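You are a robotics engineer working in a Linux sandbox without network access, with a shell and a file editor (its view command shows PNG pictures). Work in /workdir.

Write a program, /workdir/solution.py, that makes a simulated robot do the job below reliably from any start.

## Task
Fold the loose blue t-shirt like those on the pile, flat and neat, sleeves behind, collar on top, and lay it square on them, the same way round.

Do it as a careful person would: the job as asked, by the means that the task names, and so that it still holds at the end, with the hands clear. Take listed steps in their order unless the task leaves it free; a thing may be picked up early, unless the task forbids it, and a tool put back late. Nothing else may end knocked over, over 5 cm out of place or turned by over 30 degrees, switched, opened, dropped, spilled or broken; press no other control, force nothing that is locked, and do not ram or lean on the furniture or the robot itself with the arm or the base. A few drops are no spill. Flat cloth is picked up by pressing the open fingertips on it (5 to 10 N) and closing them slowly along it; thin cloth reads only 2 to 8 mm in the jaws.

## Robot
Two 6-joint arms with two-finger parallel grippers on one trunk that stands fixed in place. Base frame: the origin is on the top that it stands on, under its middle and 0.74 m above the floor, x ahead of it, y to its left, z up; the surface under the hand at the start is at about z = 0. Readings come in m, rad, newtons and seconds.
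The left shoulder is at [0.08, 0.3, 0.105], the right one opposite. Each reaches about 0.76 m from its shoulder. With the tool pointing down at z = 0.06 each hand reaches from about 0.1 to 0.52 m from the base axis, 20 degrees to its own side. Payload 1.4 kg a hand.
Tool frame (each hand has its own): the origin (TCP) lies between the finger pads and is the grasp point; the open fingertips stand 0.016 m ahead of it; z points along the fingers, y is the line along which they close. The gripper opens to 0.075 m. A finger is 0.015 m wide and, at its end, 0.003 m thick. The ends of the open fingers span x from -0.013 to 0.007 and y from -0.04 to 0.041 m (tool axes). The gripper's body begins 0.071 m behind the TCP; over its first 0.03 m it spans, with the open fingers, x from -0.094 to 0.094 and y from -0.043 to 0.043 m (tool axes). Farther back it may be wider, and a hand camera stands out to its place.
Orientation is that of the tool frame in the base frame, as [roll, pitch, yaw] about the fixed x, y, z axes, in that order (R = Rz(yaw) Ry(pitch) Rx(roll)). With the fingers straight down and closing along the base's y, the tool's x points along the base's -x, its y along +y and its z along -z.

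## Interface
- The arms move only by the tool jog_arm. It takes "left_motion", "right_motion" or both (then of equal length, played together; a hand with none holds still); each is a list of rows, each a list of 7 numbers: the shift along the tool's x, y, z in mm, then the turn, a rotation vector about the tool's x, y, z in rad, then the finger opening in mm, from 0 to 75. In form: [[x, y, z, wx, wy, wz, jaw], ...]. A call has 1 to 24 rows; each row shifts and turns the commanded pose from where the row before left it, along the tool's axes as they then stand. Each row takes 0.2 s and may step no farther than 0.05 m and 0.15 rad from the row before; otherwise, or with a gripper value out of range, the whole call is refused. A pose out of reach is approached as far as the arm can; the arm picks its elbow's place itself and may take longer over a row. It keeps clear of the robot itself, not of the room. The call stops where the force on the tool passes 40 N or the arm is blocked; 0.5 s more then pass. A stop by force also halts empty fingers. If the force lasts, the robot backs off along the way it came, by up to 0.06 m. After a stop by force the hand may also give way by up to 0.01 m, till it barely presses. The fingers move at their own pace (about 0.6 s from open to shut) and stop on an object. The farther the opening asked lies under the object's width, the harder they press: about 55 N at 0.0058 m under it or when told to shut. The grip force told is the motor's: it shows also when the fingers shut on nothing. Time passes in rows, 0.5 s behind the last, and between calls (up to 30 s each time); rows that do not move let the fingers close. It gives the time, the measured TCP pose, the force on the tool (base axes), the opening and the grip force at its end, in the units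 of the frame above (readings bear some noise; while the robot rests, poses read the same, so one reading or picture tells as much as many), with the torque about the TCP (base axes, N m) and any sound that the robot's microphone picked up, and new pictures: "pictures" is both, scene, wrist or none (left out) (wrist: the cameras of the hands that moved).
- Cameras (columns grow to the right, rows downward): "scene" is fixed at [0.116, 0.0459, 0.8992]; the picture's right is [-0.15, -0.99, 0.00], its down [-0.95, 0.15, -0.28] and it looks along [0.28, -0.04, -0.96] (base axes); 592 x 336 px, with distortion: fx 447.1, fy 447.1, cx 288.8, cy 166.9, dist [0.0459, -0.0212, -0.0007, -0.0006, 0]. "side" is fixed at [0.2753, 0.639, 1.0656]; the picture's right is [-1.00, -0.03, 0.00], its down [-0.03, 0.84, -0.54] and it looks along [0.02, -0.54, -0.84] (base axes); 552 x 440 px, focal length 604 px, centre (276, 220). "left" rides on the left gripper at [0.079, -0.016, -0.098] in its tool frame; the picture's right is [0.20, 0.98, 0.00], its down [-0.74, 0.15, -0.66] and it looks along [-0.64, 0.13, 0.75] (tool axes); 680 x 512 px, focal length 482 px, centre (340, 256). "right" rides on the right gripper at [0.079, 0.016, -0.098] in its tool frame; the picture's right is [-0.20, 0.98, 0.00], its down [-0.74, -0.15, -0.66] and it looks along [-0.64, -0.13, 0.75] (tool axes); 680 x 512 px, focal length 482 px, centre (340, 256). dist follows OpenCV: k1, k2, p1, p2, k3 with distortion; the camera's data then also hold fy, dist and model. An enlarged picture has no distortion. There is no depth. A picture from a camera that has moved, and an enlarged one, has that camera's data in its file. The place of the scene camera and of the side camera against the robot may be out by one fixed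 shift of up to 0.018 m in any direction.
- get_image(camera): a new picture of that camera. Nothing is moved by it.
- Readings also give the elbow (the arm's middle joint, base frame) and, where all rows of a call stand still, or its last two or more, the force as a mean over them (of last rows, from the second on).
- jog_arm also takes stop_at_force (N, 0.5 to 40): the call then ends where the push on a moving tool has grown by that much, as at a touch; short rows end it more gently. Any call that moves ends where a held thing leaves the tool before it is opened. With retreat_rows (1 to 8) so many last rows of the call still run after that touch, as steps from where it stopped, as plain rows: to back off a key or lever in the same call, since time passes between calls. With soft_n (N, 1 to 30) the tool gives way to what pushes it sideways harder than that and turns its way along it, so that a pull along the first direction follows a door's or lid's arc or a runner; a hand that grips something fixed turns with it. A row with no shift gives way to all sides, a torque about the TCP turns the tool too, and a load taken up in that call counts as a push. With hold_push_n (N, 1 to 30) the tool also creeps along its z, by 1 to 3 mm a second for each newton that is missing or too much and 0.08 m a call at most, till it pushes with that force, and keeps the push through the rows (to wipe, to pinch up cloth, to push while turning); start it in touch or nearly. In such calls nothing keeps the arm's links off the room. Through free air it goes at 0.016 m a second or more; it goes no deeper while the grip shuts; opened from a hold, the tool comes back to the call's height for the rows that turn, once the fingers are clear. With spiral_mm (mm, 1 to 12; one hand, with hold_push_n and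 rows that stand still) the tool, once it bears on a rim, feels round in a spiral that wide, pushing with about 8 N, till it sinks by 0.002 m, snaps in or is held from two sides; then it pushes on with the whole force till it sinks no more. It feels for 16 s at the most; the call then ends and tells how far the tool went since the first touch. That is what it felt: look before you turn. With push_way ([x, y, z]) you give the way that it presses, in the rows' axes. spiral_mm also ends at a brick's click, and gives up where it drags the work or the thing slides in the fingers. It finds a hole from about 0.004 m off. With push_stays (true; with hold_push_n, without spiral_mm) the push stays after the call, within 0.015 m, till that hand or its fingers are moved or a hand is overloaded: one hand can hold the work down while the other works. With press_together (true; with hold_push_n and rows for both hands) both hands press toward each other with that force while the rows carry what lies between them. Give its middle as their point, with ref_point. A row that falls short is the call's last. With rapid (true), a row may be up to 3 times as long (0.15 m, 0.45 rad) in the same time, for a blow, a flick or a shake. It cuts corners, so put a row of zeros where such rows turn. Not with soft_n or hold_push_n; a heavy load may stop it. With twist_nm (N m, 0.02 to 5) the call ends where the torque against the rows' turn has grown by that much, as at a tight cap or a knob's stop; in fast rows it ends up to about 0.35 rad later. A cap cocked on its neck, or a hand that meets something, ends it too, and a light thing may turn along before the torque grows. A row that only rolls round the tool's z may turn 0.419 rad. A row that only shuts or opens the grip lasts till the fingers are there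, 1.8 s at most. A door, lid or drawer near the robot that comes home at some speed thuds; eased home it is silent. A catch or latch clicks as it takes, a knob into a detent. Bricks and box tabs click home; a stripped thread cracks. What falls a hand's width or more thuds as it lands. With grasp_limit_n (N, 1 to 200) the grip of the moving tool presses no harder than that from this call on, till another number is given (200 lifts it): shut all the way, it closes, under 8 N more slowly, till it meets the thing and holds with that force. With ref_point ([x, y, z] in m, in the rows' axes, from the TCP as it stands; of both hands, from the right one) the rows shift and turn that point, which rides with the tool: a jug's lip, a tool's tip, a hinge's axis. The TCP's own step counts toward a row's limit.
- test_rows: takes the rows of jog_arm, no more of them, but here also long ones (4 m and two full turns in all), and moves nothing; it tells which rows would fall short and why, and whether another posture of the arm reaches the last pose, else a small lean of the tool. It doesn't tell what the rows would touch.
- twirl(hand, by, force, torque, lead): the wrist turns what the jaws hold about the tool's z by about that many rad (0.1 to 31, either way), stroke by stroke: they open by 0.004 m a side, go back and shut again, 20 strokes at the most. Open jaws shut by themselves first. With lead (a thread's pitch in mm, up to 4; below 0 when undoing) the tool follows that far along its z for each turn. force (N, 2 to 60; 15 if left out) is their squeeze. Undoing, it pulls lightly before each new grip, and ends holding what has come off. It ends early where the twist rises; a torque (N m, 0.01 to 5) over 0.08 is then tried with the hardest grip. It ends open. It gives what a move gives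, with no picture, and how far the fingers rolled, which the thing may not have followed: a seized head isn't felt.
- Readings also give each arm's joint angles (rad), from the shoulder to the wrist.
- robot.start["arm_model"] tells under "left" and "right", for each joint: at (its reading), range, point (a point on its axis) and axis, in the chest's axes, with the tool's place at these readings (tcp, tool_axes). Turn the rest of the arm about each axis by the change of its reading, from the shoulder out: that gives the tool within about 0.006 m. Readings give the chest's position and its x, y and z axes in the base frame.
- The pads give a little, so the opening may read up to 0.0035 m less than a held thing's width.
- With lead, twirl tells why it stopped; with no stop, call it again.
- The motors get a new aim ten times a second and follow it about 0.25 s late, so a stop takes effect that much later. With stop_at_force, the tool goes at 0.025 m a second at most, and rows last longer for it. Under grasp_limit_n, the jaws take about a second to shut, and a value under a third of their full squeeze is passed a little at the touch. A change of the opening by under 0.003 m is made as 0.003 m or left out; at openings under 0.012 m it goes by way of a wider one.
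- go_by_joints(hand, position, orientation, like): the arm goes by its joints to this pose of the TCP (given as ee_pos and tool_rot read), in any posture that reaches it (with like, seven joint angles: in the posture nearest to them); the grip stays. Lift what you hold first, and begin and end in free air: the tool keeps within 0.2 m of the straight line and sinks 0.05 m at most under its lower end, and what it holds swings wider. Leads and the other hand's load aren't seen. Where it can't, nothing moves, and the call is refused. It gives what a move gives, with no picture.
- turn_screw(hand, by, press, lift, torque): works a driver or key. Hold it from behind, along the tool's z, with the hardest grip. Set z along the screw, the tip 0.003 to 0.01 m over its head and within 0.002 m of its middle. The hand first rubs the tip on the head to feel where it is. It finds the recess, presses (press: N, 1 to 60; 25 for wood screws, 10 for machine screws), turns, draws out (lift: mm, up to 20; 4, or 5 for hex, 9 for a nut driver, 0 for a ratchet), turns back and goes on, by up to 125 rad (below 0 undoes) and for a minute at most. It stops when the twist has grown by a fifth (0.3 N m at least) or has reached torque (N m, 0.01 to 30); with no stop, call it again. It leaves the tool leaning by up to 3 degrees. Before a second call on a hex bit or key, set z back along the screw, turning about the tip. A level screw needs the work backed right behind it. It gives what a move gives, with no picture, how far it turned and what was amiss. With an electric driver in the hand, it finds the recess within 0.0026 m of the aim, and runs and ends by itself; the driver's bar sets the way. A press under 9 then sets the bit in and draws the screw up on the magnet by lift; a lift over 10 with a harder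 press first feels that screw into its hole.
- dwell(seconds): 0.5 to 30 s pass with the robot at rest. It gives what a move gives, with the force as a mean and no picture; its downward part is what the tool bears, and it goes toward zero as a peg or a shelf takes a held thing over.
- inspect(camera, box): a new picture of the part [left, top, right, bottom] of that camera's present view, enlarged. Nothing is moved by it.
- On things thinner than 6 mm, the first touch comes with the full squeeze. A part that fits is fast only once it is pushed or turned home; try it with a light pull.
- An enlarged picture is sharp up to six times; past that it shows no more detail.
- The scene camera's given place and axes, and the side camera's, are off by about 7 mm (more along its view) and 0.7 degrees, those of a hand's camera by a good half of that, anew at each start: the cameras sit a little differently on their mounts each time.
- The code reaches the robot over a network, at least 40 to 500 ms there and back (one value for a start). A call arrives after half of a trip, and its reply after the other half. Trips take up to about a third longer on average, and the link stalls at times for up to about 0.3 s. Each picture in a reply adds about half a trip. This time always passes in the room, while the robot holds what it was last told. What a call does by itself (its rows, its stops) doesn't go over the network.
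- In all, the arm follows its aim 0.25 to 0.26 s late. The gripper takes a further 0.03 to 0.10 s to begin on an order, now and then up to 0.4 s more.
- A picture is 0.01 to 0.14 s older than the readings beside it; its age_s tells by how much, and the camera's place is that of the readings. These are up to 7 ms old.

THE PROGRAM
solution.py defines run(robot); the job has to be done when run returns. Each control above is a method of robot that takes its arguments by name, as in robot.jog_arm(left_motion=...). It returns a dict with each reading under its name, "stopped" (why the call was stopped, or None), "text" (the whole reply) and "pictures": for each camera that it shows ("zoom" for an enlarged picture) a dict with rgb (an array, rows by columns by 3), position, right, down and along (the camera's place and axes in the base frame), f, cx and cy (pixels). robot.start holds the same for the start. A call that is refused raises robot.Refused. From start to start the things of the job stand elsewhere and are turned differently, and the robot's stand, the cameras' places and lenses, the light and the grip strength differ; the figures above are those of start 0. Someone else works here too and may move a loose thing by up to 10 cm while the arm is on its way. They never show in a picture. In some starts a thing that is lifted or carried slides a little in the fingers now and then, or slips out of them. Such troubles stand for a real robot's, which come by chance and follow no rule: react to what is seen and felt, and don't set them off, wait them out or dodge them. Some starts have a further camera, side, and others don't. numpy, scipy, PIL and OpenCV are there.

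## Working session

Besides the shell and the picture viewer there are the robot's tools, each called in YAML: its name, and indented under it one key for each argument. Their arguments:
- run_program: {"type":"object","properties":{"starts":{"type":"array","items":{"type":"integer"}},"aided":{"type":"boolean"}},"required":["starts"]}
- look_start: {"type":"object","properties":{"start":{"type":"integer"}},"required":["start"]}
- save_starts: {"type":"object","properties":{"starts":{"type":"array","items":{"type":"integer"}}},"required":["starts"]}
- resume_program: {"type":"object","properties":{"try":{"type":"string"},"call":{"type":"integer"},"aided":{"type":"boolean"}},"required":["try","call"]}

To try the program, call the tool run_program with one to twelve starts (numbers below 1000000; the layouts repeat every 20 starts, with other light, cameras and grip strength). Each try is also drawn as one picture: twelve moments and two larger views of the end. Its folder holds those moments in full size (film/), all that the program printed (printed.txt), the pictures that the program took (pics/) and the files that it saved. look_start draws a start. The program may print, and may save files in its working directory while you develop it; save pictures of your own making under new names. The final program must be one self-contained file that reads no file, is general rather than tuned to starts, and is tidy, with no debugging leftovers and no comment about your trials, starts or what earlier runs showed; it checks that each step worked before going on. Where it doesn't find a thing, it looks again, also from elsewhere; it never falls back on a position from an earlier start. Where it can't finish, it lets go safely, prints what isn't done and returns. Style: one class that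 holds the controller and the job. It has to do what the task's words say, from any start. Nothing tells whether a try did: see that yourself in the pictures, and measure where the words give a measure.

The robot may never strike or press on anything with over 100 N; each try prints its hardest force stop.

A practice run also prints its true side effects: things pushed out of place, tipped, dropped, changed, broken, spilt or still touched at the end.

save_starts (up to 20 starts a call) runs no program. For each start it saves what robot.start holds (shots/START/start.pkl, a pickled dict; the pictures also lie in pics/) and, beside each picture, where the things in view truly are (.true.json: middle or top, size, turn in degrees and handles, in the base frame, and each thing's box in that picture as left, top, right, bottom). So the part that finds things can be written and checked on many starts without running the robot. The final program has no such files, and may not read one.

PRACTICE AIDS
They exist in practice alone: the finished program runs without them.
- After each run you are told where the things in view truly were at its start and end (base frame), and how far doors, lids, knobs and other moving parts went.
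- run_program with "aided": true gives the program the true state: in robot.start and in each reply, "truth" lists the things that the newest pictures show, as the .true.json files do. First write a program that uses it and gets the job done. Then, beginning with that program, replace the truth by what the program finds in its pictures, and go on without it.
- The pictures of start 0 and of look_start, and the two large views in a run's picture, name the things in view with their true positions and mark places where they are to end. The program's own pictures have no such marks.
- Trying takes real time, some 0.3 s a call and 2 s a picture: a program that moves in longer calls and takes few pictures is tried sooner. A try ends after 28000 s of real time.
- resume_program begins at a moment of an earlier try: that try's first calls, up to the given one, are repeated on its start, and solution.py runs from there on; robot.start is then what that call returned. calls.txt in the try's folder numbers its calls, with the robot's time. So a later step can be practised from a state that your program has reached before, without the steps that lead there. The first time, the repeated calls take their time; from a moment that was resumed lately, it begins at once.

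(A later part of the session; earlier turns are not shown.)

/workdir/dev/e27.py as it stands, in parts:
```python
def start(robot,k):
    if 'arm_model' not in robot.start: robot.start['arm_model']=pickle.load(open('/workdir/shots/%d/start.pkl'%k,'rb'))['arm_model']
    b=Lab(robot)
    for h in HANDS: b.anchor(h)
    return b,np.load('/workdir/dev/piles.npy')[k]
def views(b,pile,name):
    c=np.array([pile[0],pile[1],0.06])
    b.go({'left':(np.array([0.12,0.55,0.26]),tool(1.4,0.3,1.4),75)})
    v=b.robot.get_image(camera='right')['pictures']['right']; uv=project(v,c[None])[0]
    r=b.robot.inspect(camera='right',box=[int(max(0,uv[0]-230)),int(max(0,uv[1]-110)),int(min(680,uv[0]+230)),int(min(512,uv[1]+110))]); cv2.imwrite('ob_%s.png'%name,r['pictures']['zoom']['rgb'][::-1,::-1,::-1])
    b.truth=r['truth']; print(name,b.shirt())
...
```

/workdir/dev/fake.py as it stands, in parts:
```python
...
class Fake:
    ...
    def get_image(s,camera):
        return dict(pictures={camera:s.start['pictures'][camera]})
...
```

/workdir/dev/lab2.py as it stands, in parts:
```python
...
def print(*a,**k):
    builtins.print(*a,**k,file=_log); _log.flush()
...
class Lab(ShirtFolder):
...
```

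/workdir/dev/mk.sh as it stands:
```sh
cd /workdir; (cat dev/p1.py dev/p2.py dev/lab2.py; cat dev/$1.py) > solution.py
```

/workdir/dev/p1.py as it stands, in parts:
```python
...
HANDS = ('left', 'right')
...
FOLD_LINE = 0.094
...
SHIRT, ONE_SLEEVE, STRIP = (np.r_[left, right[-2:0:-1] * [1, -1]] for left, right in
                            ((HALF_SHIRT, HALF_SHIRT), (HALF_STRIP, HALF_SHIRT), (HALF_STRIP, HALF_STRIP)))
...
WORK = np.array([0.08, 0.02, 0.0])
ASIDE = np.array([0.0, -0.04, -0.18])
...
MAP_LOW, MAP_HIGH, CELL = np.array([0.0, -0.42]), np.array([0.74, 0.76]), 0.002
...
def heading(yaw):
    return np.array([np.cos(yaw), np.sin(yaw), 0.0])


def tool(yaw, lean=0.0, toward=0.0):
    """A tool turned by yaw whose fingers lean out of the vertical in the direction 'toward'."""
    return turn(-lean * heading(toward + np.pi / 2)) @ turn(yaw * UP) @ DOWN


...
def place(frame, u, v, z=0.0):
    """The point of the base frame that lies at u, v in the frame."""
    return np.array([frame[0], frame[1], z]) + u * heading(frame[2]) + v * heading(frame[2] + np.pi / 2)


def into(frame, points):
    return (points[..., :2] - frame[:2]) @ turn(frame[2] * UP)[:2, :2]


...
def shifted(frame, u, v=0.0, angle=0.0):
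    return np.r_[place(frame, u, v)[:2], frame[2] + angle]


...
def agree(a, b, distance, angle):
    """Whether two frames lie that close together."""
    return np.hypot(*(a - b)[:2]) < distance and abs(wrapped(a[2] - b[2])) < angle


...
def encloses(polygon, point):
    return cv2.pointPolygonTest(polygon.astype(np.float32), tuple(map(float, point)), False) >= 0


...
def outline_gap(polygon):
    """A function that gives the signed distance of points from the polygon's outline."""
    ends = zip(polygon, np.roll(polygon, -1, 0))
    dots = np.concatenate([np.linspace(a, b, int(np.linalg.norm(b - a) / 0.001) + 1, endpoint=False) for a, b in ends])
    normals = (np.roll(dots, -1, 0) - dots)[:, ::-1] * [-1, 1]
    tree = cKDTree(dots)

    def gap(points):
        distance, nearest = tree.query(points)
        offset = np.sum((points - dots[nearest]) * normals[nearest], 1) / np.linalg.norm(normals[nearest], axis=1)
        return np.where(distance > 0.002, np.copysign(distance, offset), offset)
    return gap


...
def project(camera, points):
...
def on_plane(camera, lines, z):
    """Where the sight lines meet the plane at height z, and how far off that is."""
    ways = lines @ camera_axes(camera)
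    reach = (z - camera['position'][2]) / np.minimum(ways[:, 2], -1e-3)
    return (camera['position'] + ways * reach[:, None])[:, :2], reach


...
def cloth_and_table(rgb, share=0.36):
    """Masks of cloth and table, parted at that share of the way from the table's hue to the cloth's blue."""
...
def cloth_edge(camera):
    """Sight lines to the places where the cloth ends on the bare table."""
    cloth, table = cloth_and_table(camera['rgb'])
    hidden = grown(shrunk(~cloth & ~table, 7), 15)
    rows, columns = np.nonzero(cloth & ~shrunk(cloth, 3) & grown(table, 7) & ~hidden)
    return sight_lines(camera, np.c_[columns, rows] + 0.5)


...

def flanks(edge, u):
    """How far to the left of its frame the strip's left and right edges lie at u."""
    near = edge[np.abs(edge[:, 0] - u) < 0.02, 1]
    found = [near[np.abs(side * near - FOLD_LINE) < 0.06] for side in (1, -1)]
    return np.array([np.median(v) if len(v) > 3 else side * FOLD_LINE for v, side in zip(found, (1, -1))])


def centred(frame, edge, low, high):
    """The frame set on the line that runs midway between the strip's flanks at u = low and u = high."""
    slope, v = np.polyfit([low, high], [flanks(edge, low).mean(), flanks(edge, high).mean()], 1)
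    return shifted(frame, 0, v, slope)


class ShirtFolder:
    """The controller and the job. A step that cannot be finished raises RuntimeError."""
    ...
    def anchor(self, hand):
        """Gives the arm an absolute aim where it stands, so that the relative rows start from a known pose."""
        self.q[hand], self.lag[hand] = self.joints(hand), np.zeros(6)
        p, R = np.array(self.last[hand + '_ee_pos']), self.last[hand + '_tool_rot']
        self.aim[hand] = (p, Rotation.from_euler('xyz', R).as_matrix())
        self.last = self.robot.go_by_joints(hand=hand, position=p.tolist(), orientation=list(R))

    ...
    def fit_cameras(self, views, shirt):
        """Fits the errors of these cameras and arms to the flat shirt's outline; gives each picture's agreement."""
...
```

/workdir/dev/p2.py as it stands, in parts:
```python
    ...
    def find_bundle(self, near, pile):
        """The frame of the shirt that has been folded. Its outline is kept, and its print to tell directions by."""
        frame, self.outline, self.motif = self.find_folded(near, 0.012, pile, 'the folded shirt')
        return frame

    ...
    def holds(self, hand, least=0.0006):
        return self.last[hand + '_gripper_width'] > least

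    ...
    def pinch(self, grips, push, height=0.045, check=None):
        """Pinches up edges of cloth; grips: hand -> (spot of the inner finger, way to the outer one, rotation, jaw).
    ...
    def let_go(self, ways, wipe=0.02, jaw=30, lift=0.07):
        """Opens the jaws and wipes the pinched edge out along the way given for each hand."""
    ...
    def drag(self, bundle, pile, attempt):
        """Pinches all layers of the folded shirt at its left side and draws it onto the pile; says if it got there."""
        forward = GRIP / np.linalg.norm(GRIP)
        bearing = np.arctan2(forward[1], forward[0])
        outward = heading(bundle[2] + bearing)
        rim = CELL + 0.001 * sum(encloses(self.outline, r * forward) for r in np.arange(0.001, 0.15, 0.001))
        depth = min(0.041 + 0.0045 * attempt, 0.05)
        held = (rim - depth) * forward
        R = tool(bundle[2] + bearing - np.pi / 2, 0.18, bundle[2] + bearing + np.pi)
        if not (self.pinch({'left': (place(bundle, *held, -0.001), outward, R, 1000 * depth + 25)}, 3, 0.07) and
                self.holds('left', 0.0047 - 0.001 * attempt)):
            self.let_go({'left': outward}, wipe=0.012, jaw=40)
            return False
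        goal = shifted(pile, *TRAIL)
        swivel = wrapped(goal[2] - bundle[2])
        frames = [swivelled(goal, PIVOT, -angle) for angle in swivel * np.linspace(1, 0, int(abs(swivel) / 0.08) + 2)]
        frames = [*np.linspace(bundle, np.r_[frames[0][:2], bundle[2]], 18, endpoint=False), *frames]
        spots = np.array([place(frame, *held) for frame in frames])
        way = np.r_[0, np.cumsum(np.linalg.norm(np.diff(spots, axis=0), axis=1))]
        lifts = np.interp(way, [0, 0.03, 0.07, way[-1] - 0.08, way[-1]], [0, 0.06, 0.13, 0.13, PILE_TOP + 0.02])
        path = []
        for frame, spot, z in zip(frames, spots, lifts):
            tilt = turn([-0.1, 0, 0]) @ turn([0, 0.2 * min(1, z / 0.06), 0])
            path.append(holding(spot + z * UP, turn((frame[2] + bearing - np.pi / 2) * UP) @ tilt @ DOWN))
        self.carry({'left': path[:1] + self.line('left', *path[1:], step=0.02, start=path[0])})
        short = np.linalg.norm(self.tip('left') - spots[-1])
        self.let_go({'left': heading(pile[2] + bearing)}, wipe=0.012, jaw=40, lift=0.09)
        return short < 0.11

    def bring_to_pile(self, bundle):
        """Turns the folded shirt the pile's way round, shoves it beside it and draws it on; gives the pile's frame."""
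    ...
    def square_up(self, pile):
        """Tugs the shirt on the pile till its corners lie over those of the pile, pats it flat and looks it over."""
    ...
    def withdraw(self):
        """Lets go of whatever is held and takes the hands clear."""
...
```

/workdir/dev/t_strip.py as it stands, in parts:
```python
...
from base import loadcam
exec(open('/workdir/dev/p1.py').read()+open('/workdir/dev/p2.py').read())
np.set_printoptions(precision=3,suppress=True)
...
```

View /tmp/a.png

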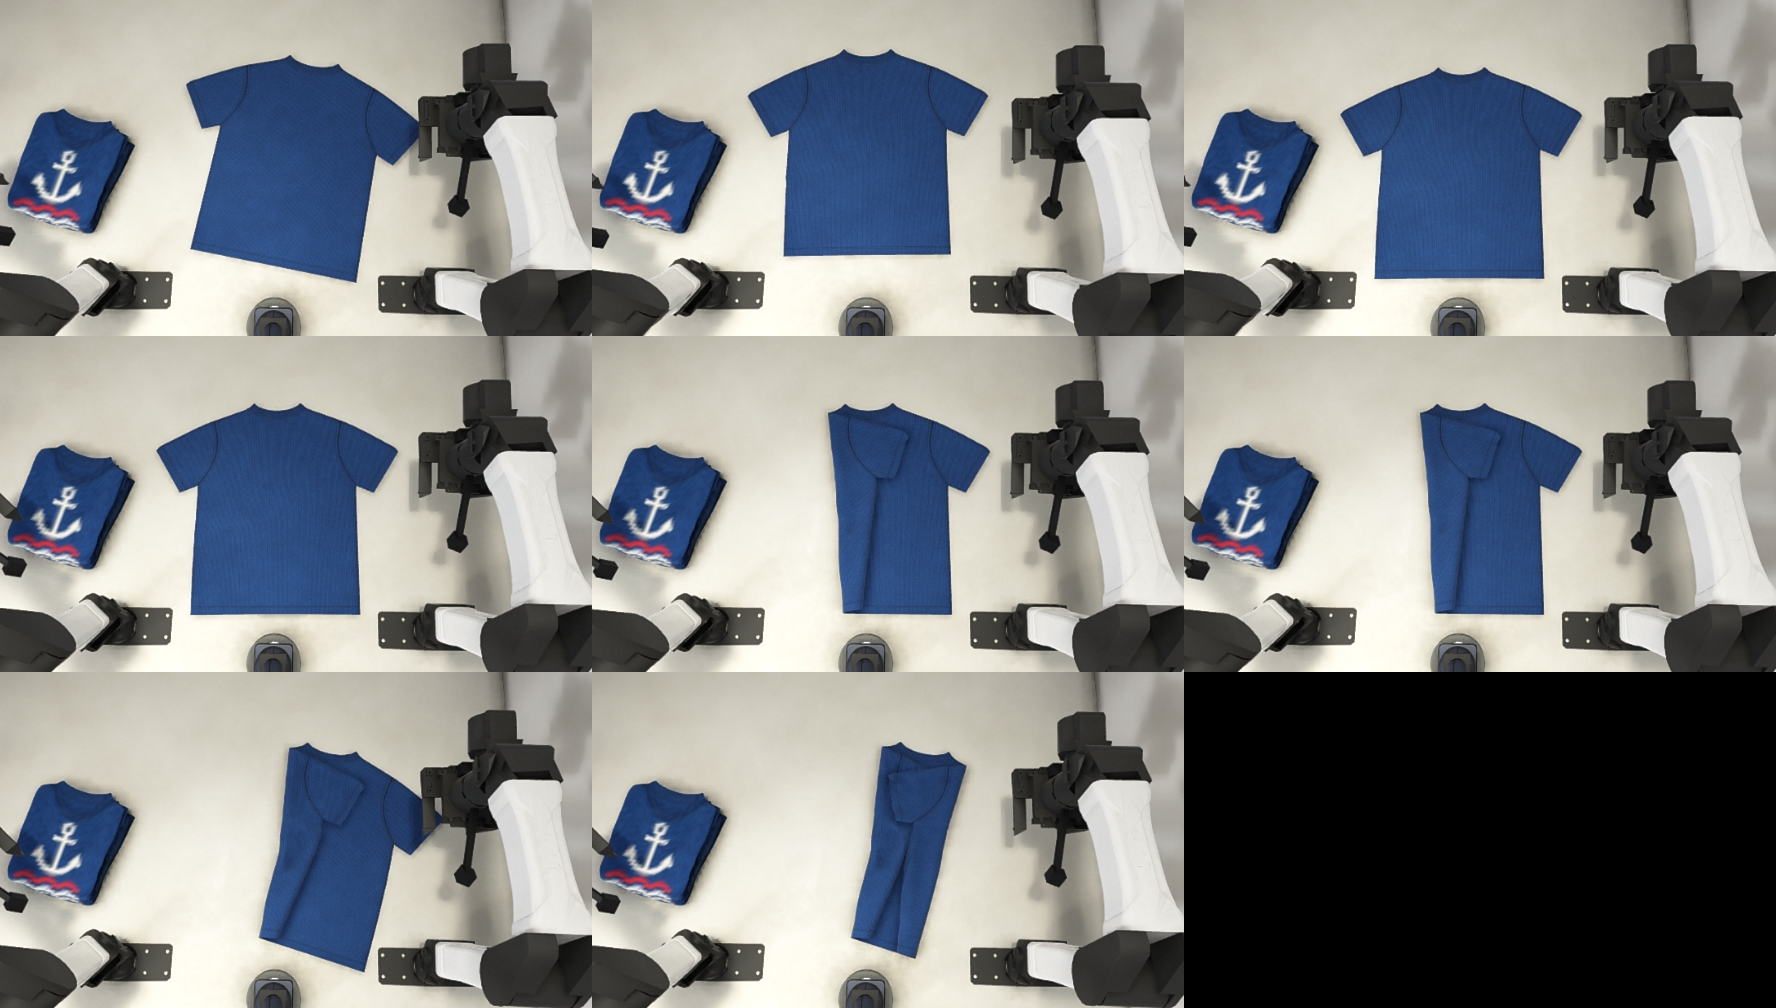

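```bash
cd /workdir; cat > /tmp/t.py <<'E'
import json,glob
exec(open('/workdir/dev/p1.py').read())
np.set_printoptions(precision=3,suppress=True,linewidth=200)
def load(f):
    c=json.load(open(f[:-4]+'.json')); c={k:(np.array(v) if isinstance(v,list) else v) for k,v in c.items()}; c['rgb']=cv2.imread(f)[...,::-1].copy(); return c
for n in (13,15,16):
    c=load('runs/041_start326/%02d_find_shirt_scene.png'%n)
    pts=on_plane(c,cloth_edge(c),0.003)[0]; sh=np.array([0.086,0.003,0.015])
    o=pts[outline_gap(SHIRT)(into(sh,pts))>0.035]
    gap=outline_gap(SHIRT if n==13 else ONE_SLEEVE)
    print(n,[int(np.sum(gap(into(f,o))<0.05)) for f in np.linspace(WORK,WORK+ASIDE,14)])
    q=o[gap(into(WORK,o))<0.05]; print(q[::max(1,len(q)//6)])
cl,tb=cloth_and_table(c['rgb']); im=c['rgb'].copy(); im[cl]=(255,0,0); cv2.imwrite('/tmp/a.png',cv2.resize(np.vstack([c['rgb'],im])[...,::-1],None,fx=1.6,fy=1.6))
E
python3 /tmp/t.py; grep -l "fold_sides.put_right.slide_shirt" runs/0[234]*/log.txt
```

```text
13 [0, 0, 0, 0, 0, 0, 0, 0, 0, 0, 0, 0, 0, 0]
[]
15 [15, 15, 15, 15, 15, 15, 15, 15, 15, 15, 15, 15, 14, 4]
[[0.378 0.079]
 [0.373 0.079]
 [0.369 0.079]
 [0.364 0.079]
 [0.36  0.078]
 [0.358 0.076]
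 [0.353 0.076]
 [0.349 0.076]]
16 [15, 15, 15, 15, 15, 15, 15, 15, 15, 15, 15, 15, 14, 4]
[[0.378 0.079]
 [0.373 0.079]
 [0.369 0.079]
 [0.364 0.079]
 [0.36  0.078]
 [0.358 0.076]
 [0.353 0.076]
 [0.349 0.076]]
runs/033_start232/log.txt
runs/033_start233/log.txt
runs/033_start234/log.txt
runs/033_start235/log.txt
runs/033_start236/log.txt
runs/033_start237/log.txt
runs/033_start238/log.txt
runs/033_start239/log.txt
runs/033_start243/log.txt
runs/033_start246/log.txt
runs/033_start249/log.txt
runs/033_start251/log.txt
runs/034_start260/log.txt
runs/034_start261/log.txt
runs/034_start263/log.txt
runs/034_start264/log.txt
runs/034_start265/log.txt
runs/034_start266/log.txt
runs/034_start267/log.txt
runs/034_start269/log.txt
runs/034_start271/log.txt
runs/034_start277/log.txt
runs/034_start279/log.txt
runs/035_start262/log.txt
runs/035_start268/log.txt
runs/035_start270/log.txt
runs/035_start272/log.txt
runs/035_start273/log.txt
runs/035_start274/log.txt
runs/035_start275/log.txt
runs/035_start276/log.txt
runs/035_start278/log.txt
runs/035_start285/log.txt
runs/035_start287/log.txt
runs/035_start289/log.txt
runs/037_start280/log.txt
runs/037_start281/log.txt
runs/037_start283/log.txt
runs/037_start284/log.txt
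runs/037_start286/log.txt
runs/037_start290/log.txt
runs/037_start293/log.txt
runs/037_start299/log.txt
runs/037_start305/log.txt
runs/037_start307/log.txt
runs/037_start309/log.txt
runs/037_start317/log.txt
runs/041_start320/log.txt
runs/041_start321/log.txt
runs/041_start322/log.txt
runs/041_start323/log.txt
runs/041_start324/log.txt
runs/041_start325/log.txt
runs/041_start326/log.txt
runs/041_start327/log.txt
runs/041_start328/log.txt
runs/041_start329/log.txt
runs/041_start331/log.txt
runs/041_start332/log.txt
```

View /tmp/a.png

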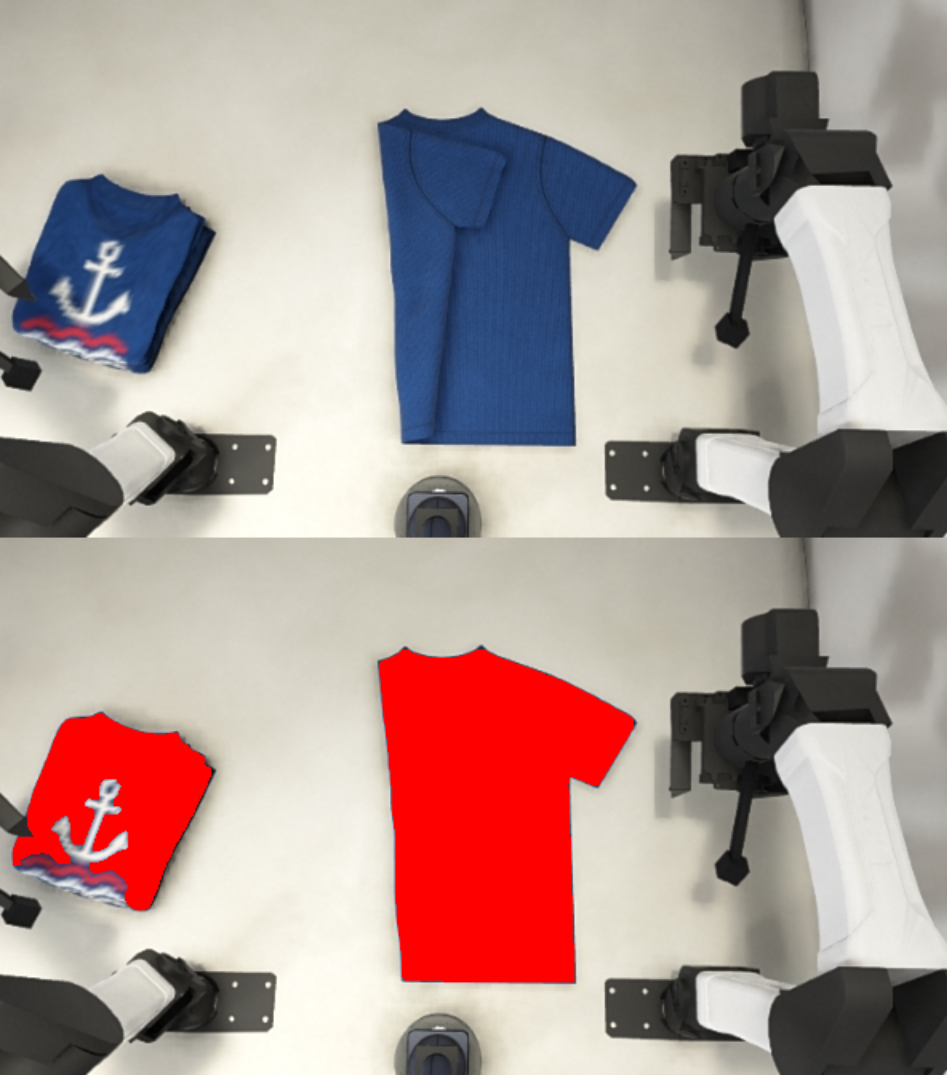

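```bash
cd /workdir; for d in runs/041_* runs/037_*; do echo $d $(sed -n '/^cal /,/^sides/p' $d/log.txt | grep "^shirt" | sed 's/shirt//; s/\] .*/]/' | uniq | tr -d '\n'); done; grep -n "outline_gap" dev/p1.py dev/p2.py
```

```text
runs/041_start320 [ 0.098 0.025 -0.003] [ 0.087 0.023 -0.003] [0.086 0.017 0.003] [ 0.083 -0.001 -0.123] [ 0.083 -0.001 -0.119]
runs/041_start321 [0.105 0.015 0.05 ] [ 0.085 0.02 -0.005] [ 0.086 0.02 -0.009] [ 0.086 0.02 -0.01 ] [ 0.083 -0.008 -0.153] [ 0.081 -0.014 -0.129]
runs/041_start322 [0.07 0.026 0.007] [0.07 0.021 0.011] [0.07 0.021 0.012] [ 0.082 -0.002 -0.124] [ 0.081 0.007 -0.139]
runs/041_start323 [0.091 0.031 0.007] [0.091 0.031 0.004] [0.091 0.031 0.005] [ 0.084 0.008 -0.098] [ 0.087 0.014 -0.107]
runs/041_start324 [ 0.101 0.004 -0.033] [ 0.086 0.006 -0.064] [ 0.084 0.004 -0.05 ] [ 0.084 0.003 -0.05 ] [ 0.079 -0.019 -0.177] [ 0.08 -0.02 -0.167]
runs/041_start325 [ 0.1 0.018 -0.009] [0.083 0.019 0.003] [ 0.083 0.019 -0.004] [ 0.08 -0.013 -0.128] [ 0.081 -0.013 -0.118]
runs/041_start326 [0.085 0.003 0.014] [0.086 0.003 0.015] [ 0.087 -0.014 -0.245] [ 0.079 -0.028 -0.194]
runs/041_start327 [ 0.109 0.013 -0.012] [ 0.09 0.021 -0.023] [ 0.09 0.019 -0.018] [ 0.084 -0.007 -0.124] [ 0.087 -0.006 -0.113]
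runs/041_start328 [0.073 0.013 0.012] [0.074 0.013 0.002] [ 0.09 -0.006 -0.201] [ 0.09 -0.016 -0.171]
runs/041_start329 [0.095 0.028 0.016] [0.096 0.028 0.011] [ 0.086 -0. -0.124] [ 0.087 -0.006 -0.102]
runs/041_start331 [ 0.081 0.029 -0.045] [ 0.082 0.027 -0.049] [ 0.082 -0.014 -0.122] [ 0.083 -0.009 -0.123]
runs/041_start332 [0.109 0.023 0.029] [ 0.081 0.022 -0.016] [ 0.081 0.019 -0.011] [ 0.082 -0.004 -0.151] [ 0.082 0.003 -0.167]
runs/037_start280 [0.095 0.032 0. ] [0.085 0.023 0.021] [0.084 0.021 0.022] [ 0.086 0.008 -0.11 ] [ 0.087 0.015 -0.113]
runs/037_start281 [0.093 0.019 0.036] [0.093 0.017 0.037] [ 0.08 -0.008 -0.1 ] [ 0.083 0.001 -0.113]
runs/037_start283 [ 0.114 0.026 -0.003] [ 0.086 0.022 -0.022] [ 0.087 0.022 -0.033] [ 0.076 -0.023 -0.1 ] [ 0.078 -0.017 -0.109]
runs/037_start284 [ 0.114 0.012 -0.022] [ 0.082 0.008 -0.051] [ 0.081 0.007 -0.044] [ 0.081 0.007 -0.045] [ 0.075 -0.032 -0.159] [ 0.08 -0.026 -0.163]
runs/037_start286 [0.1 0.005 0.032] [ 0.082 0.02 -0.016] [ 0.083 0.02 -0.018] [ 0.085 -0.008 -0.151] [ 0.087 -0.011 -0.134]
runs/037_start290 [ 0.08 0.041 -0.007] [ 0.08 0.023 -0.011] [ 0.08 0.019 -0.006] [ 0.08 -0.008 -0.133] [ 0.082 -0.002 -0.141]
runs/037_start293 [0.102 0.02 0.015] [ 0.084 0.021 -0.002] [0.083 0.015 0.01 ] [ 0.082 -0.001 -0.12 ] [ 0.086 0.005 -0.123]
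runs/037_start299 [0.1 0.018 0.026] [0.086 0.019 0.017] [0.085 0.018 0.019] [ 0.083 -0.008 -0.119] [ 0.086 -0.007 -0.104]
runs/037_start305 [0.084 0.028 0.014] [0.085 0.028 0.002] [ 0.084 -0.003 -0.124] [ 0.087 -0.006 -0.105]
runs/037_start307 [ 0.088 -0.005 0.003] [0.128 0.02 0.013] [0.089 0.02 0.012] [0.088 0.017 0.018] [ 0.083 -0.006 -0.09 ] [ 0.084 -0.01 -0.074]
runs/037_start309 [0.114 0.022 0.06 ] [0.089 0.017 0.029] [0.09 0.017 0.023] [ 0.078 -0.02 -0.077] [ 0.084 -0.016 -0.179] [ 0.088 -0.01 -0.19 ]
runs/037_start317 [ 0.109 0.008 -0.018] [ 0.082 0.023 -0.018] [ 0.082 0.022 -0.022] [ 0.076 -0.015 -0.119] [ 0.077 -0.016 -0.113]
dev/p1.py:144:def outline_gap(polygon):
dev/p1.py:477:        gap = outline_gap(SHIRT)
dev/p2.py:20:        rough, gap = shifted(middle, -0.25), outline_gap(self.cut)
dev/p2.py:232:        others = out_of(shirt, edge[outline_gap(SHIRT)(edge) > 0.035])
dev/p2.py:233:        gap = outline_gap(self.cut)
dev/p2.py:336:            edge = edge[outline_gap(flat)(edge) < 0.015] * [1, side]
```

```bash
cd /workdir; python3 - <<'E'
s=open('dev/p1.py').read()
s=s.replace("normals = (np.roll(dots, -1, 0) - dots)[:, ::-1] * [-1, 1]","normals = (np.roll(dots, -1, 0) - np.roll(dots, 1, 0))[:, ::-1] * [-1, 1]")
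open('dev/p1.py','w').write(s)
E
cat > /tmp/t.py <<'E'
import json,glob
exec(open('/workdir/dev/p1.py').read())
np.set_printoptions(precision=3,suppress=True,linewidth=200)
P=np.random.default_rng(0).uniform([-0.3,-0.6],[0.8,0.6],(200000,2))
for poly in (SHIRT,ONE_SLEEVE,STRIP):
    ref=np.array([-cv2.pointPolygonTest(poly.astype(np.float32),(float(x),float(y)),True) for x,y in P])
    print('max error',np.abs(outline_gap(poly)(P)-ref).max())
def load(f):
    c=json.load(open(f[:-4]+'.json')); c={k:(np.array(v) if isinstance(v,list) else v) for k,v in c.items()}; c['rgb']=cv2.imread(f)[...,::-1].copy(); return c
c=load('runs/041_start326/24_find_hem_scene.png')
near=shifted(np.array([0.079,-0.028,-0.193]),0.11)
pts=on_plane(c,cloth_edge(c),0.005)[0]; edge=into(near,pts)
hem = edge[(np.abs(edge[:, 0]) < 0.05) & (np.abs(edge[:, 1]) < 0.06), 0]; u=np.median(hem); print(u)
for uu in (0.03,0.07,0.12,0.17,0.22): print(uu,flanks(edge-[u,0],uu))
print(centred(shifted(near, u), edge - [u, 0], 0.03, 0.17))
im=cv2.resize(c['rgb'][...,::-1],None,fx=2.5,fy=2.5)
for p in project(c,np.c_[pts,np.full(len(pts),0.005)]): cv2.circle(im,tuple((p*2.5).astype(int)),1,(0,0,255),-1)
cv2.imwrite('/tmp/a.png',im)
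E
python3 /tmp/t.py
```

```text
max error 0.0006958915867389018
max error 0.0006000599311945395
max error 0.00041174034137755216
0.011652314504116475
0.03 [ 0.1   -0.094]
0.07 [ 0.101 -0.037]
0.12 [ 0.099 -0.043]
0.17 [ 0.098 -0.049]
0.22 [ 0.097 -0.052]
[ 0.198 -0.053 -0.039]
```

View /tmp/a.png

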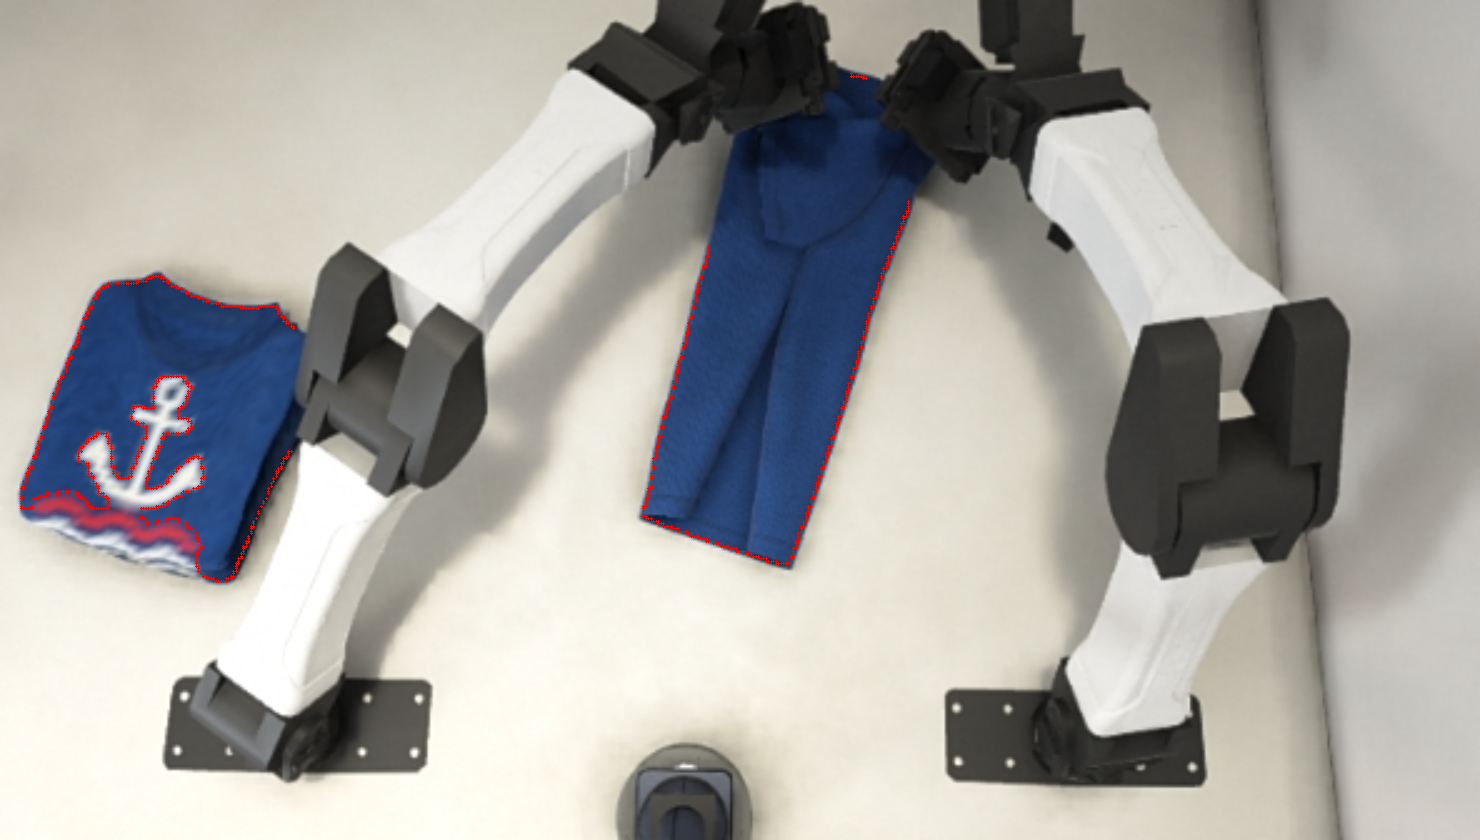

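```bash
cd /workdir; python3 - <<'E'
s=open('dev/p1.py').read()
a=s.index('def flanks'); b=s.index('def centred')
s=s[:a]+'''def flanks(edge, u):
    """How far to the left of its frame the strip's left and right edges lie at u. An unseen one follows the other."""
    near = edge[np.abs(edge[:, 0] - u) < 0.02, 1]
    lines = np.array([FOLD_LINE, -FOLD_LINE])
    offsets = [near[np.abs(near - v) < 0.08] - v for v in lines]
    return lines + [np.median(seen if len(seen) > 3 else np.concatenate([[0], *offsets])) for seen in offsets]


'''+s[b:]
open('dev/p1.py','w').write(s)
E
cat > /tmp/t.py <<'E'
import json,glob,re,sys
import numpy as np
N={};O={}
exec(open('/workdir/dev/p1.py').read(),N); exec(open('/workdir/dev/p1_v28.py').read(),O); exec(open('/workdir/dev/p1.py').read())
np.set_printoptions(precision=3,suppress=True,linewidth=200)
num=lambda s:[float(x) for x in re.findall(r'-?\d+\.?\d*(?:e-?\d+)?',s)]
def load(f):
    c=json.load(open(f[:-4]+'.json')); c={k:(np.array(v) if isinstance(v,list) else v) for k,v in c.items()}; c['rgb']=cv2.imread(f)[...,::-1].copy(); return c
n=0;D=[]
for f in sorted(glob.glob('runs/0[234]*/*find_hem_scene.png')):
    d=f.rsplit('/',1)[0]; L=open(d+'/log.txt').read().split('\n')
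    try: i=[j for j,l in enumerate(L) if 'lay_over.carry' in l][0]
    except IndexError: continue
    fr=np.array(num([l for l in L[:i] if l.startswith('shirt')][-1])[:3])
    c=load(f); near=shifted(fr,0.11); edge=into(near,on_plane(c,cloth_edge(c),0.005)[0])
    hem = edge[(np.abs(edge[:, 0]) < 0.05) & (np.abs(edge[:, 1]) < 0.06), 0]; u=np.median(hem)
    a,b=(M['centred'](shifted(near,u),edge-[u,0],0.03,0.17) for M in (O,N)); n+=1
    e=edge-[u,0]; cnt=[int(np.sum((np.abs(e[:,0]-uu)<0.02)&(np.abs(e[:,1]-v)<0.08))) for uu in (0.03,0.17) for v in (0.094,-0.094)]
    D.append(np.r_[into(near,b),b[2]-near[2]])
    if not agree(a,b,0.002,0.012) or min(cnt)<6: print(d,a,b,cnt,D[-1])
print(n,np.mean(D,0),np.std(D,0),np.min(D,0),np.max(D,0))
E
python3 /tmp/t.py; ls runs/041_start326/pics | head -12; cat runs/041_start326/pics/$(ls runs/041_start326/pics | grep left.json | head -1); grep -n "" runs/041_start326/calls.txt | sed -n 118,135p
```

```text
runs/041_start326 [ 0.198 -0.053 -0.039] [ 0.205 -0.016 -0.262] [22, 24, 23, 22] [ 0.012  0.036 -0.069]
130 [-0.007  0.002  0.004] [0.007 0.014 0.037] [-0.025 -0.031 -0.108] [0.033 0.043 0.095]
000_left.json
000_left.png
000_right.json
000_right.png
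000_scene.json
000_scene.png
000_side.json
000_side.png
004_scene.json
004_scene.png
006_scene.json
006_scene.png
{"position": [0.3182, 0.2768, 0.2192], "right": [-0.2076, 0.9781, -0.009], "down": [0.7485, 0.1648, 0.6424], "along": [0.6298, 0.1266, -0.7664], "f": 481.8, "cx": 340.0, "cy": 256.0, "age_s": 0.031}118:118 252.9 s inspect
119:119 258.4 s jog_arm
120:120 261.5 s jog_arm
121:121 263.1 s jog_arm
122:122 265.8 s jog_arm
123:123 268.4 s jog_arm
124:124 272.3 s jog_arm
125:125 272.6 s get_image
126:126 274.0 s jog_arm
127:127 274.2 s get_image
128:128 276.6 s inspect
129:129 281.1 s jog_arm
130:130 284.3 s jog_arm
131:131 285.8 s jog_arm
132:132 288.5 s jog_arm
133:133 294.1 s jog_arm
134:134 295.8 s jog_arm
135:135 298.7 s jog_arm
```

```bash
cd /workdir; cat > dev/refit.py <<'E'
"""usage: refit.py run: rebuilds the calibration of a Lab run -> /tmp/cal.pkl"""
import sys,json,glob,re,pickle
exec(open('/workdir/dev/p1.py').read()+open('/workdir/dev/p2.py').read())
d=sys.argv[1]; k=int(re.sub('.*start','',d))%20
def load(f):
    c=json.load(open(f[:-4]+'.json')); c={k:(np.array(v) if isinstance(v,list) else v) for k,v in c.items()}; c['rgb']=cv2.imread(f)[...,::-1].copy(); return c
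class R: start=pickle.load(open('/workdir/shots/%d/start.pkl'%k,'rb'))
b=ShirtFolder(R); raw=[load(f) for f in sorted(glob.glob(d+'/pics/0[0-4]*.png')) if 'side' not in f]; views=[]
for f in sorted(glob.glob(d+'/*_calibrate_*.png'))[-7:]:
    c=load(f); r=min((r for r in raw if r['rgb'].shape==c['rgb'].shape),key=lambda r:np.abs(r['rgb'].astype(int)-c['rgb']).mean())
    views.append(dict(r,name=c['name'],q=c['q']))
L=open(d+'/log.txt').read().split('\n'); i=[j for j,l in enumerate(L) if l.startswith('cal ')][-1]
sh=np.array([float(x) for x in re.findall(r'-?\d+\.?\d*',[l for l in L[:i] if l.startswith('shirt')][-1])][:3])
print(b.fit_cameras(views,sh)); pickle.dump(b.errors,open('/workdir/dev/cal.pkl','wb'))
E
python3 dev/refit.py runs/041_start326
cat > dev/e31.py <<'E'
def resumed(robot,k):
    robot.start['arm_model']=pickle.load(open('/workdir/shots/%d/start.pkl'%k,'rb'))['arm_model']
    robot.start['pictures']={**robot.get_image(camera='left')['pictures'],**robot.get_image(camera='scene')['pictures']}
    b=Lab(robot); b.errors=pickle.load(open('/workdir/dev/cal.pkl','rb'))
    for h in HANDS: b.anchor(h)
    return b
def trial(robot):
    b=resumed(robot,6); pile=np.array([0.301,0.422,-0.257])
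    bundle=b.find_bundle(np.array([0.347,0.167,-0.24]),pile)
    for u,depth,jaw,push in ((-0.035,0.056,75,3),(-0.065,0.041,66,3),(-0.035,0.041,66,6),(-0.065,0.052,75,3)):
        forward=np.array([u,0.088]); forward/=np.linalg.norm(forward); bearing=np.arctan2(forward[1],forward[0])
        outward = heading(bundle[2] + bearing)
        rim = CELL + 0.001 * sum(encloses(b.outline, r * forward) for r in np.arange(0.001, 0.15, 0.001))
        held = (rim - depth) * forward
        R = tool(bundle[2] + bearing - np.pi / 2, 0.18, bundle[2] + bearing + np.pi)
        b.pinch({'left': (place(bundle, *held, -0.001), outward, R, jaw)}, push, 0.07)
        print('BITE',u,depth,jaw,push,rim,b.last['left_gripper_width'])
        b.let_go({'left': outward}, wipe=0.012, jaw=40)
        bundle=b.find_bundle(bundle,pile)
E
sh dev/mk.sh e31
```

```text
[np.float64(0.9555555555555556), np.float64(1.0), np.float64(1.0), np.float64(0.9696969696969697), np.float64(1.0), np.float64(1.0), np.float64(1.0)]
```

resume_program:
  try: "041_start326"
  call: 118
  aided: true

```text
start 326: the program ran to its end; ended at 343 s after 44 calls; force stops 0; side effects: none; picture: runs/042_start326/film.png
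truly, at the start (base frame, m): blue t-shirt middle [0.337, -0.035, 0.002], its own corners (two of the hem, then the upper outer ends) [[0.08, -0.158, 0.002], [0.139, 0.17, 0.002], [0.495, 0.193, 0.003], [0.405, -0.304, 0.003]], the middle of its top edge [0.537, -0.071, 0.002], 100% lying open; folded blue t-shirt middle [0.297, 0.416, 0.031], turned -104.0 degrees; folded blue t-shirt middle [0.293, 0.407, 0.01], turned -107.0 degrees
truly, at the end (base frame, m): blue t-shirt middle [0.355, 0.082, 0.014], its own corners (two of the hem, then the upper outer ends) [[0.447, 0.075, 0.005], [0.375, -0.004, 0.019], [0.43, 0.122, 0.009], [0.397, 0.046, 0.007]], the middle of its top edge [0.46, 0.052, 0.01], 25% lying open; folded blue t-shirt middle [0.297, 0.416, 0.031], turned -104.0 degrees; folded blue t-shirt middle [0.293, 0.407, 0.01], turned -107.0 degrees
```

```bash
cd /workdir; grep "BITE\|folded\|STOP\|Error" runs/042_start326/log.txt; python3 -c "
import cv2,numpy as np,glob
a=[cv2.imread(n) for n in sorted(glob.glob('runs/042_start326/0*left.png'))[1::2]]
a=[cv2.resize(x,(int(x.shape[1]*380/x.shape[0]),380)) for x in a]
cv2.imwrite('/tmp/a.png',np.hstack(a))"
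```

```text
see_folded.look_down.go rt2 t258.1 
see_folded.look_down.go rt4 t259.7 
folded [ 0.346  0.166 -0.241] [0.214 0.196]
BITE -0.035 0.056 75 3 0.099 0.0036
see_folded.look_down.go rt40 t278.5 
see_folded.look_down.go rt41 t280.2 
folded [ 0.353  0.15  -0.292] [0.215 0.199]
BITE -0.065 0.041 66 3 0.10600000000000001 0.004
see_folded.look_down.go rt88 t299.2 
see_folded.look_down.go rt90 t300.9 
folded [ 0.361  0.134 -0.318] [0.215 0.199]
BITE -0.035 0.041 66 6 0.094 0.0047
see_folded.look_down.go rt134 t320.5 
see_folded.look_down.go rt136 t322.1 
folded [ 0.366  0.105 -0.339] [0.215 0.199]
BITE -0.065 0.052 75 3 0.10500000000000001 0.004
see_folded.look_down.go rt183 t340.6 
see_folded.look_down.go rt185 t342.3 
folded [ 0.371  0.09  -0.338] [0.215 0.199]
```

View /tmp/a.png

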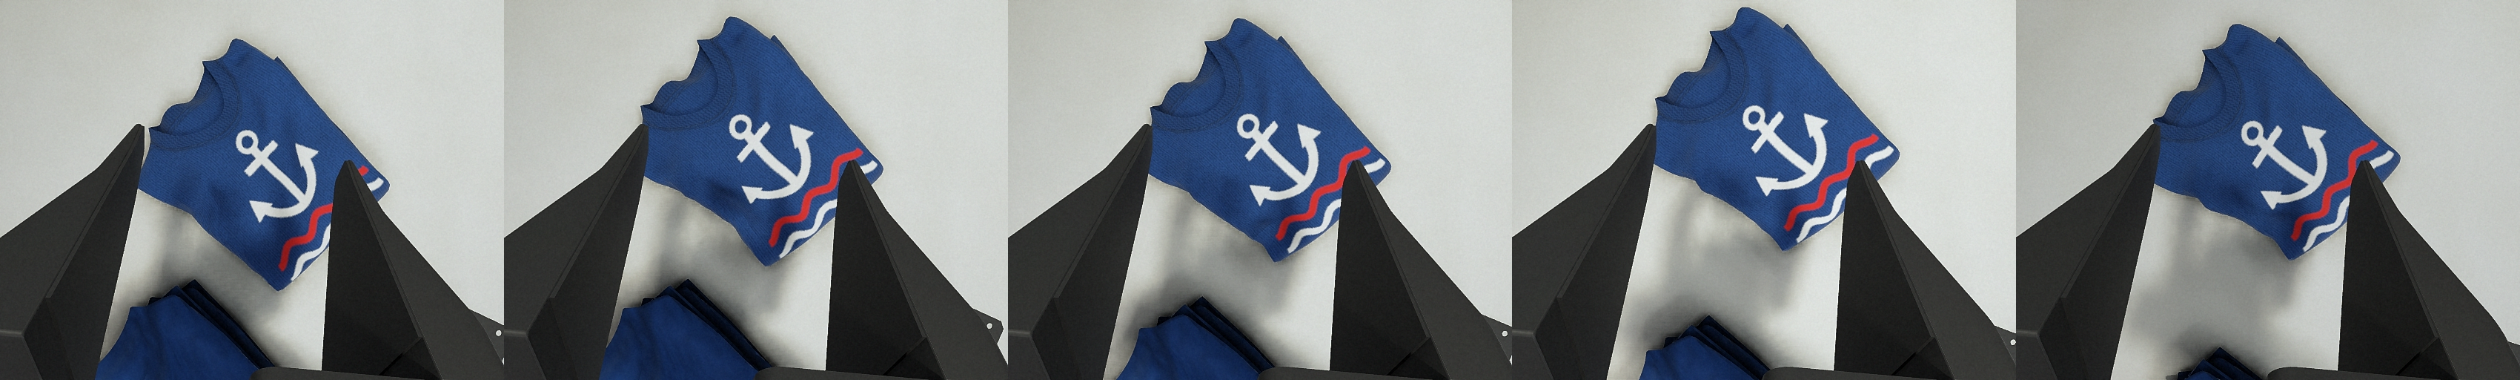

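```bash
cd /workdir; python3 - <<'E'
s=open('dev/e31.py').read()
s=s.replace("for u,depth,jaw,push in ((-0.035,0.056,75,3),(-0.065,0.041,66,3),(-0.035,0.041,66,6),(-0.065,0.052,75,3)):","for u,depth,jaw,push,lean in ((-0.035,0.055,75,3,0.1),(-0.035,0.055,75,4,0.05),(-0.035,0.047,72,4,0.1),(-0.035,0.055,75,5,0.1)):")
s=s.replace("np.pi / 2, 0.18,","np.pi / 2, lean,").replace("push,rim","push,lean,rim")
open('dev/e31.py','w').write(s)
E
sh dev/mk.sh e31
```

```text
(no output)
```

resume_program:
  try: "041_start326"
  call: 118
  aided: true

```text
start 326: the program ran to its end; ended at 345 s after 44 calls; force stops 0; side effects: none; picture: runs/043_start326/film.png
truly, at the start (base frame, m): blue t-shirt middle [0.337, -0.035, 0.002], its own corners (two of the hem, then the upper outer ends) [[0.08, -0.158, 0.002], [0.139, 0.17, 0.002], [0.495, 0.193, 0.003], [0.405, -0.304, 0.003]], the middle of its top edge [0.537, -0.071, 0.002], 100% lying open; folded blue t-shirt middle [0.297, 0.416, 0.031], turned -104.0 degrees; folded blue t-shirt middle [0.293, 0.407, 0.01], turned -107.0 degrees
truly, at the end (base frame, m): blue t-shirt middle [0.349, 0.101, 0.014], its own corners (two of the hem, then the upper outer ends) [[0.44, 0.088, 0.005], [0.365, 0.012, 0.02], [0.425, 0.137, 0.007], [0.39, 0.062, 0.007]], the middle of its top edge [0.455, 0.069, 0.016], 25% lying open; folded blue t-shirt middle [0.297, 0.416, 0.031], turned -104.0 degrees; folded blue t-shirt middle [0.293, 0.407, 0.01], turned -107.0 degrees
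```

```bash
cd /workdir; grep "BITE\|^folded\|STOP\|Error" runs/043_start326/log.txt; grep -A1 "^pinch\|pinch.press" runs/043_start326/log.txt | grep "^ "; python3 -c "
import cv2,numpy as np,glob
a=[cv2.imread(n) for n in sorted(glob.glob('runs/043_start326/0*left.png'))[1::2]]
a=[cv2.resize(x,(int(x.shape[1]*380/x.shape[0]),380)) for x in a]
cv2.imwrite('/tmp/a.png',np.hstack(a))"
```

```text
folded [ 0.347  0.166 -0.241] [0.214 0.197]
BITE -0.035 0.055 75 3 0.1 0.098 0.0058
folded [ 0.353  0.151 -0.284] [0.214 0.199]
BITE -0.035 0.055 75 4 0.05 0.096 0.004
folded [ 0.357  0.136 -0.316] [0.216 0.2  ]
BITE -0.035 0.047 72 4 0.1 0.096 0.0036
folded [ 0.36   0.123 -0.345] [0.216 0.2  ]
BITE -0.035 0.055 75 5 0.1 0.096 0.004
folded [ 0.365  0.108 -0.377] [0.216 0.202]
    l p[337 249  88] err[1 2 0] rot[0 0 0] F[0 1 1] w74.9
    l p[336 249  18] err[ 0  2 -1] rot[ 0  0 -1] F[ 0 -1  5] w74.9
    l p[337 237  18] err[ 1 -5  0] rot[-1  0  1] F[-6  4  3] w63.4
    l p[346 216  20] err[6 1 5] rot[ 0 -2  0] F[-4  2  4] w5.8
    l p[347 229  91] err[ 2 -1  4] rot[ 0 -1  1] F[-5  1 -2] w74.9
    l p[345 231  19] err[0 1 2] rot[ 0 -1  0] F[0 1 7] w74.9
    l p[348 215  18] err[ 2 -9  1] rot[-2 -1  0] F[-5  4  4] w62.6
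    l p[352 195  19] err[ 5 -5  4] rot[-1 -2  0] F[-5  1  4] w4.0
    l p[355 222  92] err[3 0 3] rot[ 0 -1  1] F[-4  2 -1] w71.6
    l p[352 224  16] err[ 0  1 -3] rot[ 1  0 -1] F[0 0 5] w72.0
    l p[353 209  16] err[ 1 -7 -2] rot[-1  0  1] F[-5  3  3] w59.8
    l p[359 189  18] err[ 6 -4  3] rot[-1 -2  0] F[-5  2  4] w3.6
    l p[359 204  90] err[1 1 2] rot[0 0 1] F[-6  2 -3] w74.9
    l p[357 204  17] err[ 0  2 -2] rot[ 1  0 -1] F[-1  1  7] w74.9
    l p[358 187  16] err[  1 -10  -2] rot[-2 -1  0] F[-5  5  3] w63.0
    l p[364 165  19] err[ 7 -8  3] rot[-2 -2  0] F[-6  2  5] w4.0
```

View /tmp/a.png

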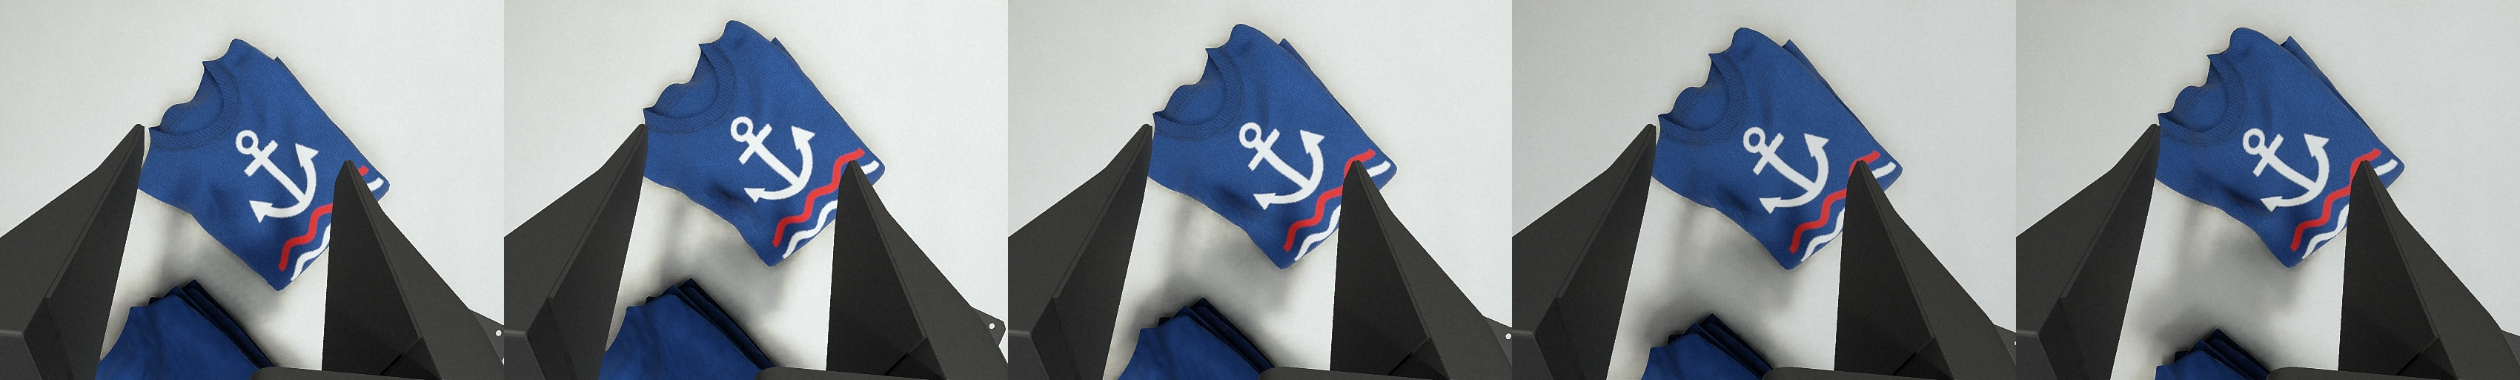

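```bash
cd /workdir; python3 - <<'E'
s=open('dev/p2.py').read()
old=s[s.index("        depth = min(0.041 + 0.0045"):s.index("                self.holds('left', 0.0047")]
new='''        depth, jaw, lean = (0.055, 75, 0.1) if attempt else (0.041, 66, 0.18)
        held = (rim - depth) * forward
        R = tool(bundle[2] + bearing - np.pi / 2, lean, bundle[2] + bearing + np.pi)
        if not (self.pinch({'left': (place(bundle, *held, -0.001), outward, R, jaw)}, 3, 0.07) and
'''
s=s.replace(old,new)
open('dev/p2.py','w').write(s)
s=open('dev/e31.py').read()
s=s[:s.index('    for u,depth')]+'''    b.square_up(b.bring_to_pile(bundle)); b.withdraw()
'''
open('dev/e32.py','w').write(s)
E
sh dev/mk.sh e32
```

```text
(no output)
```

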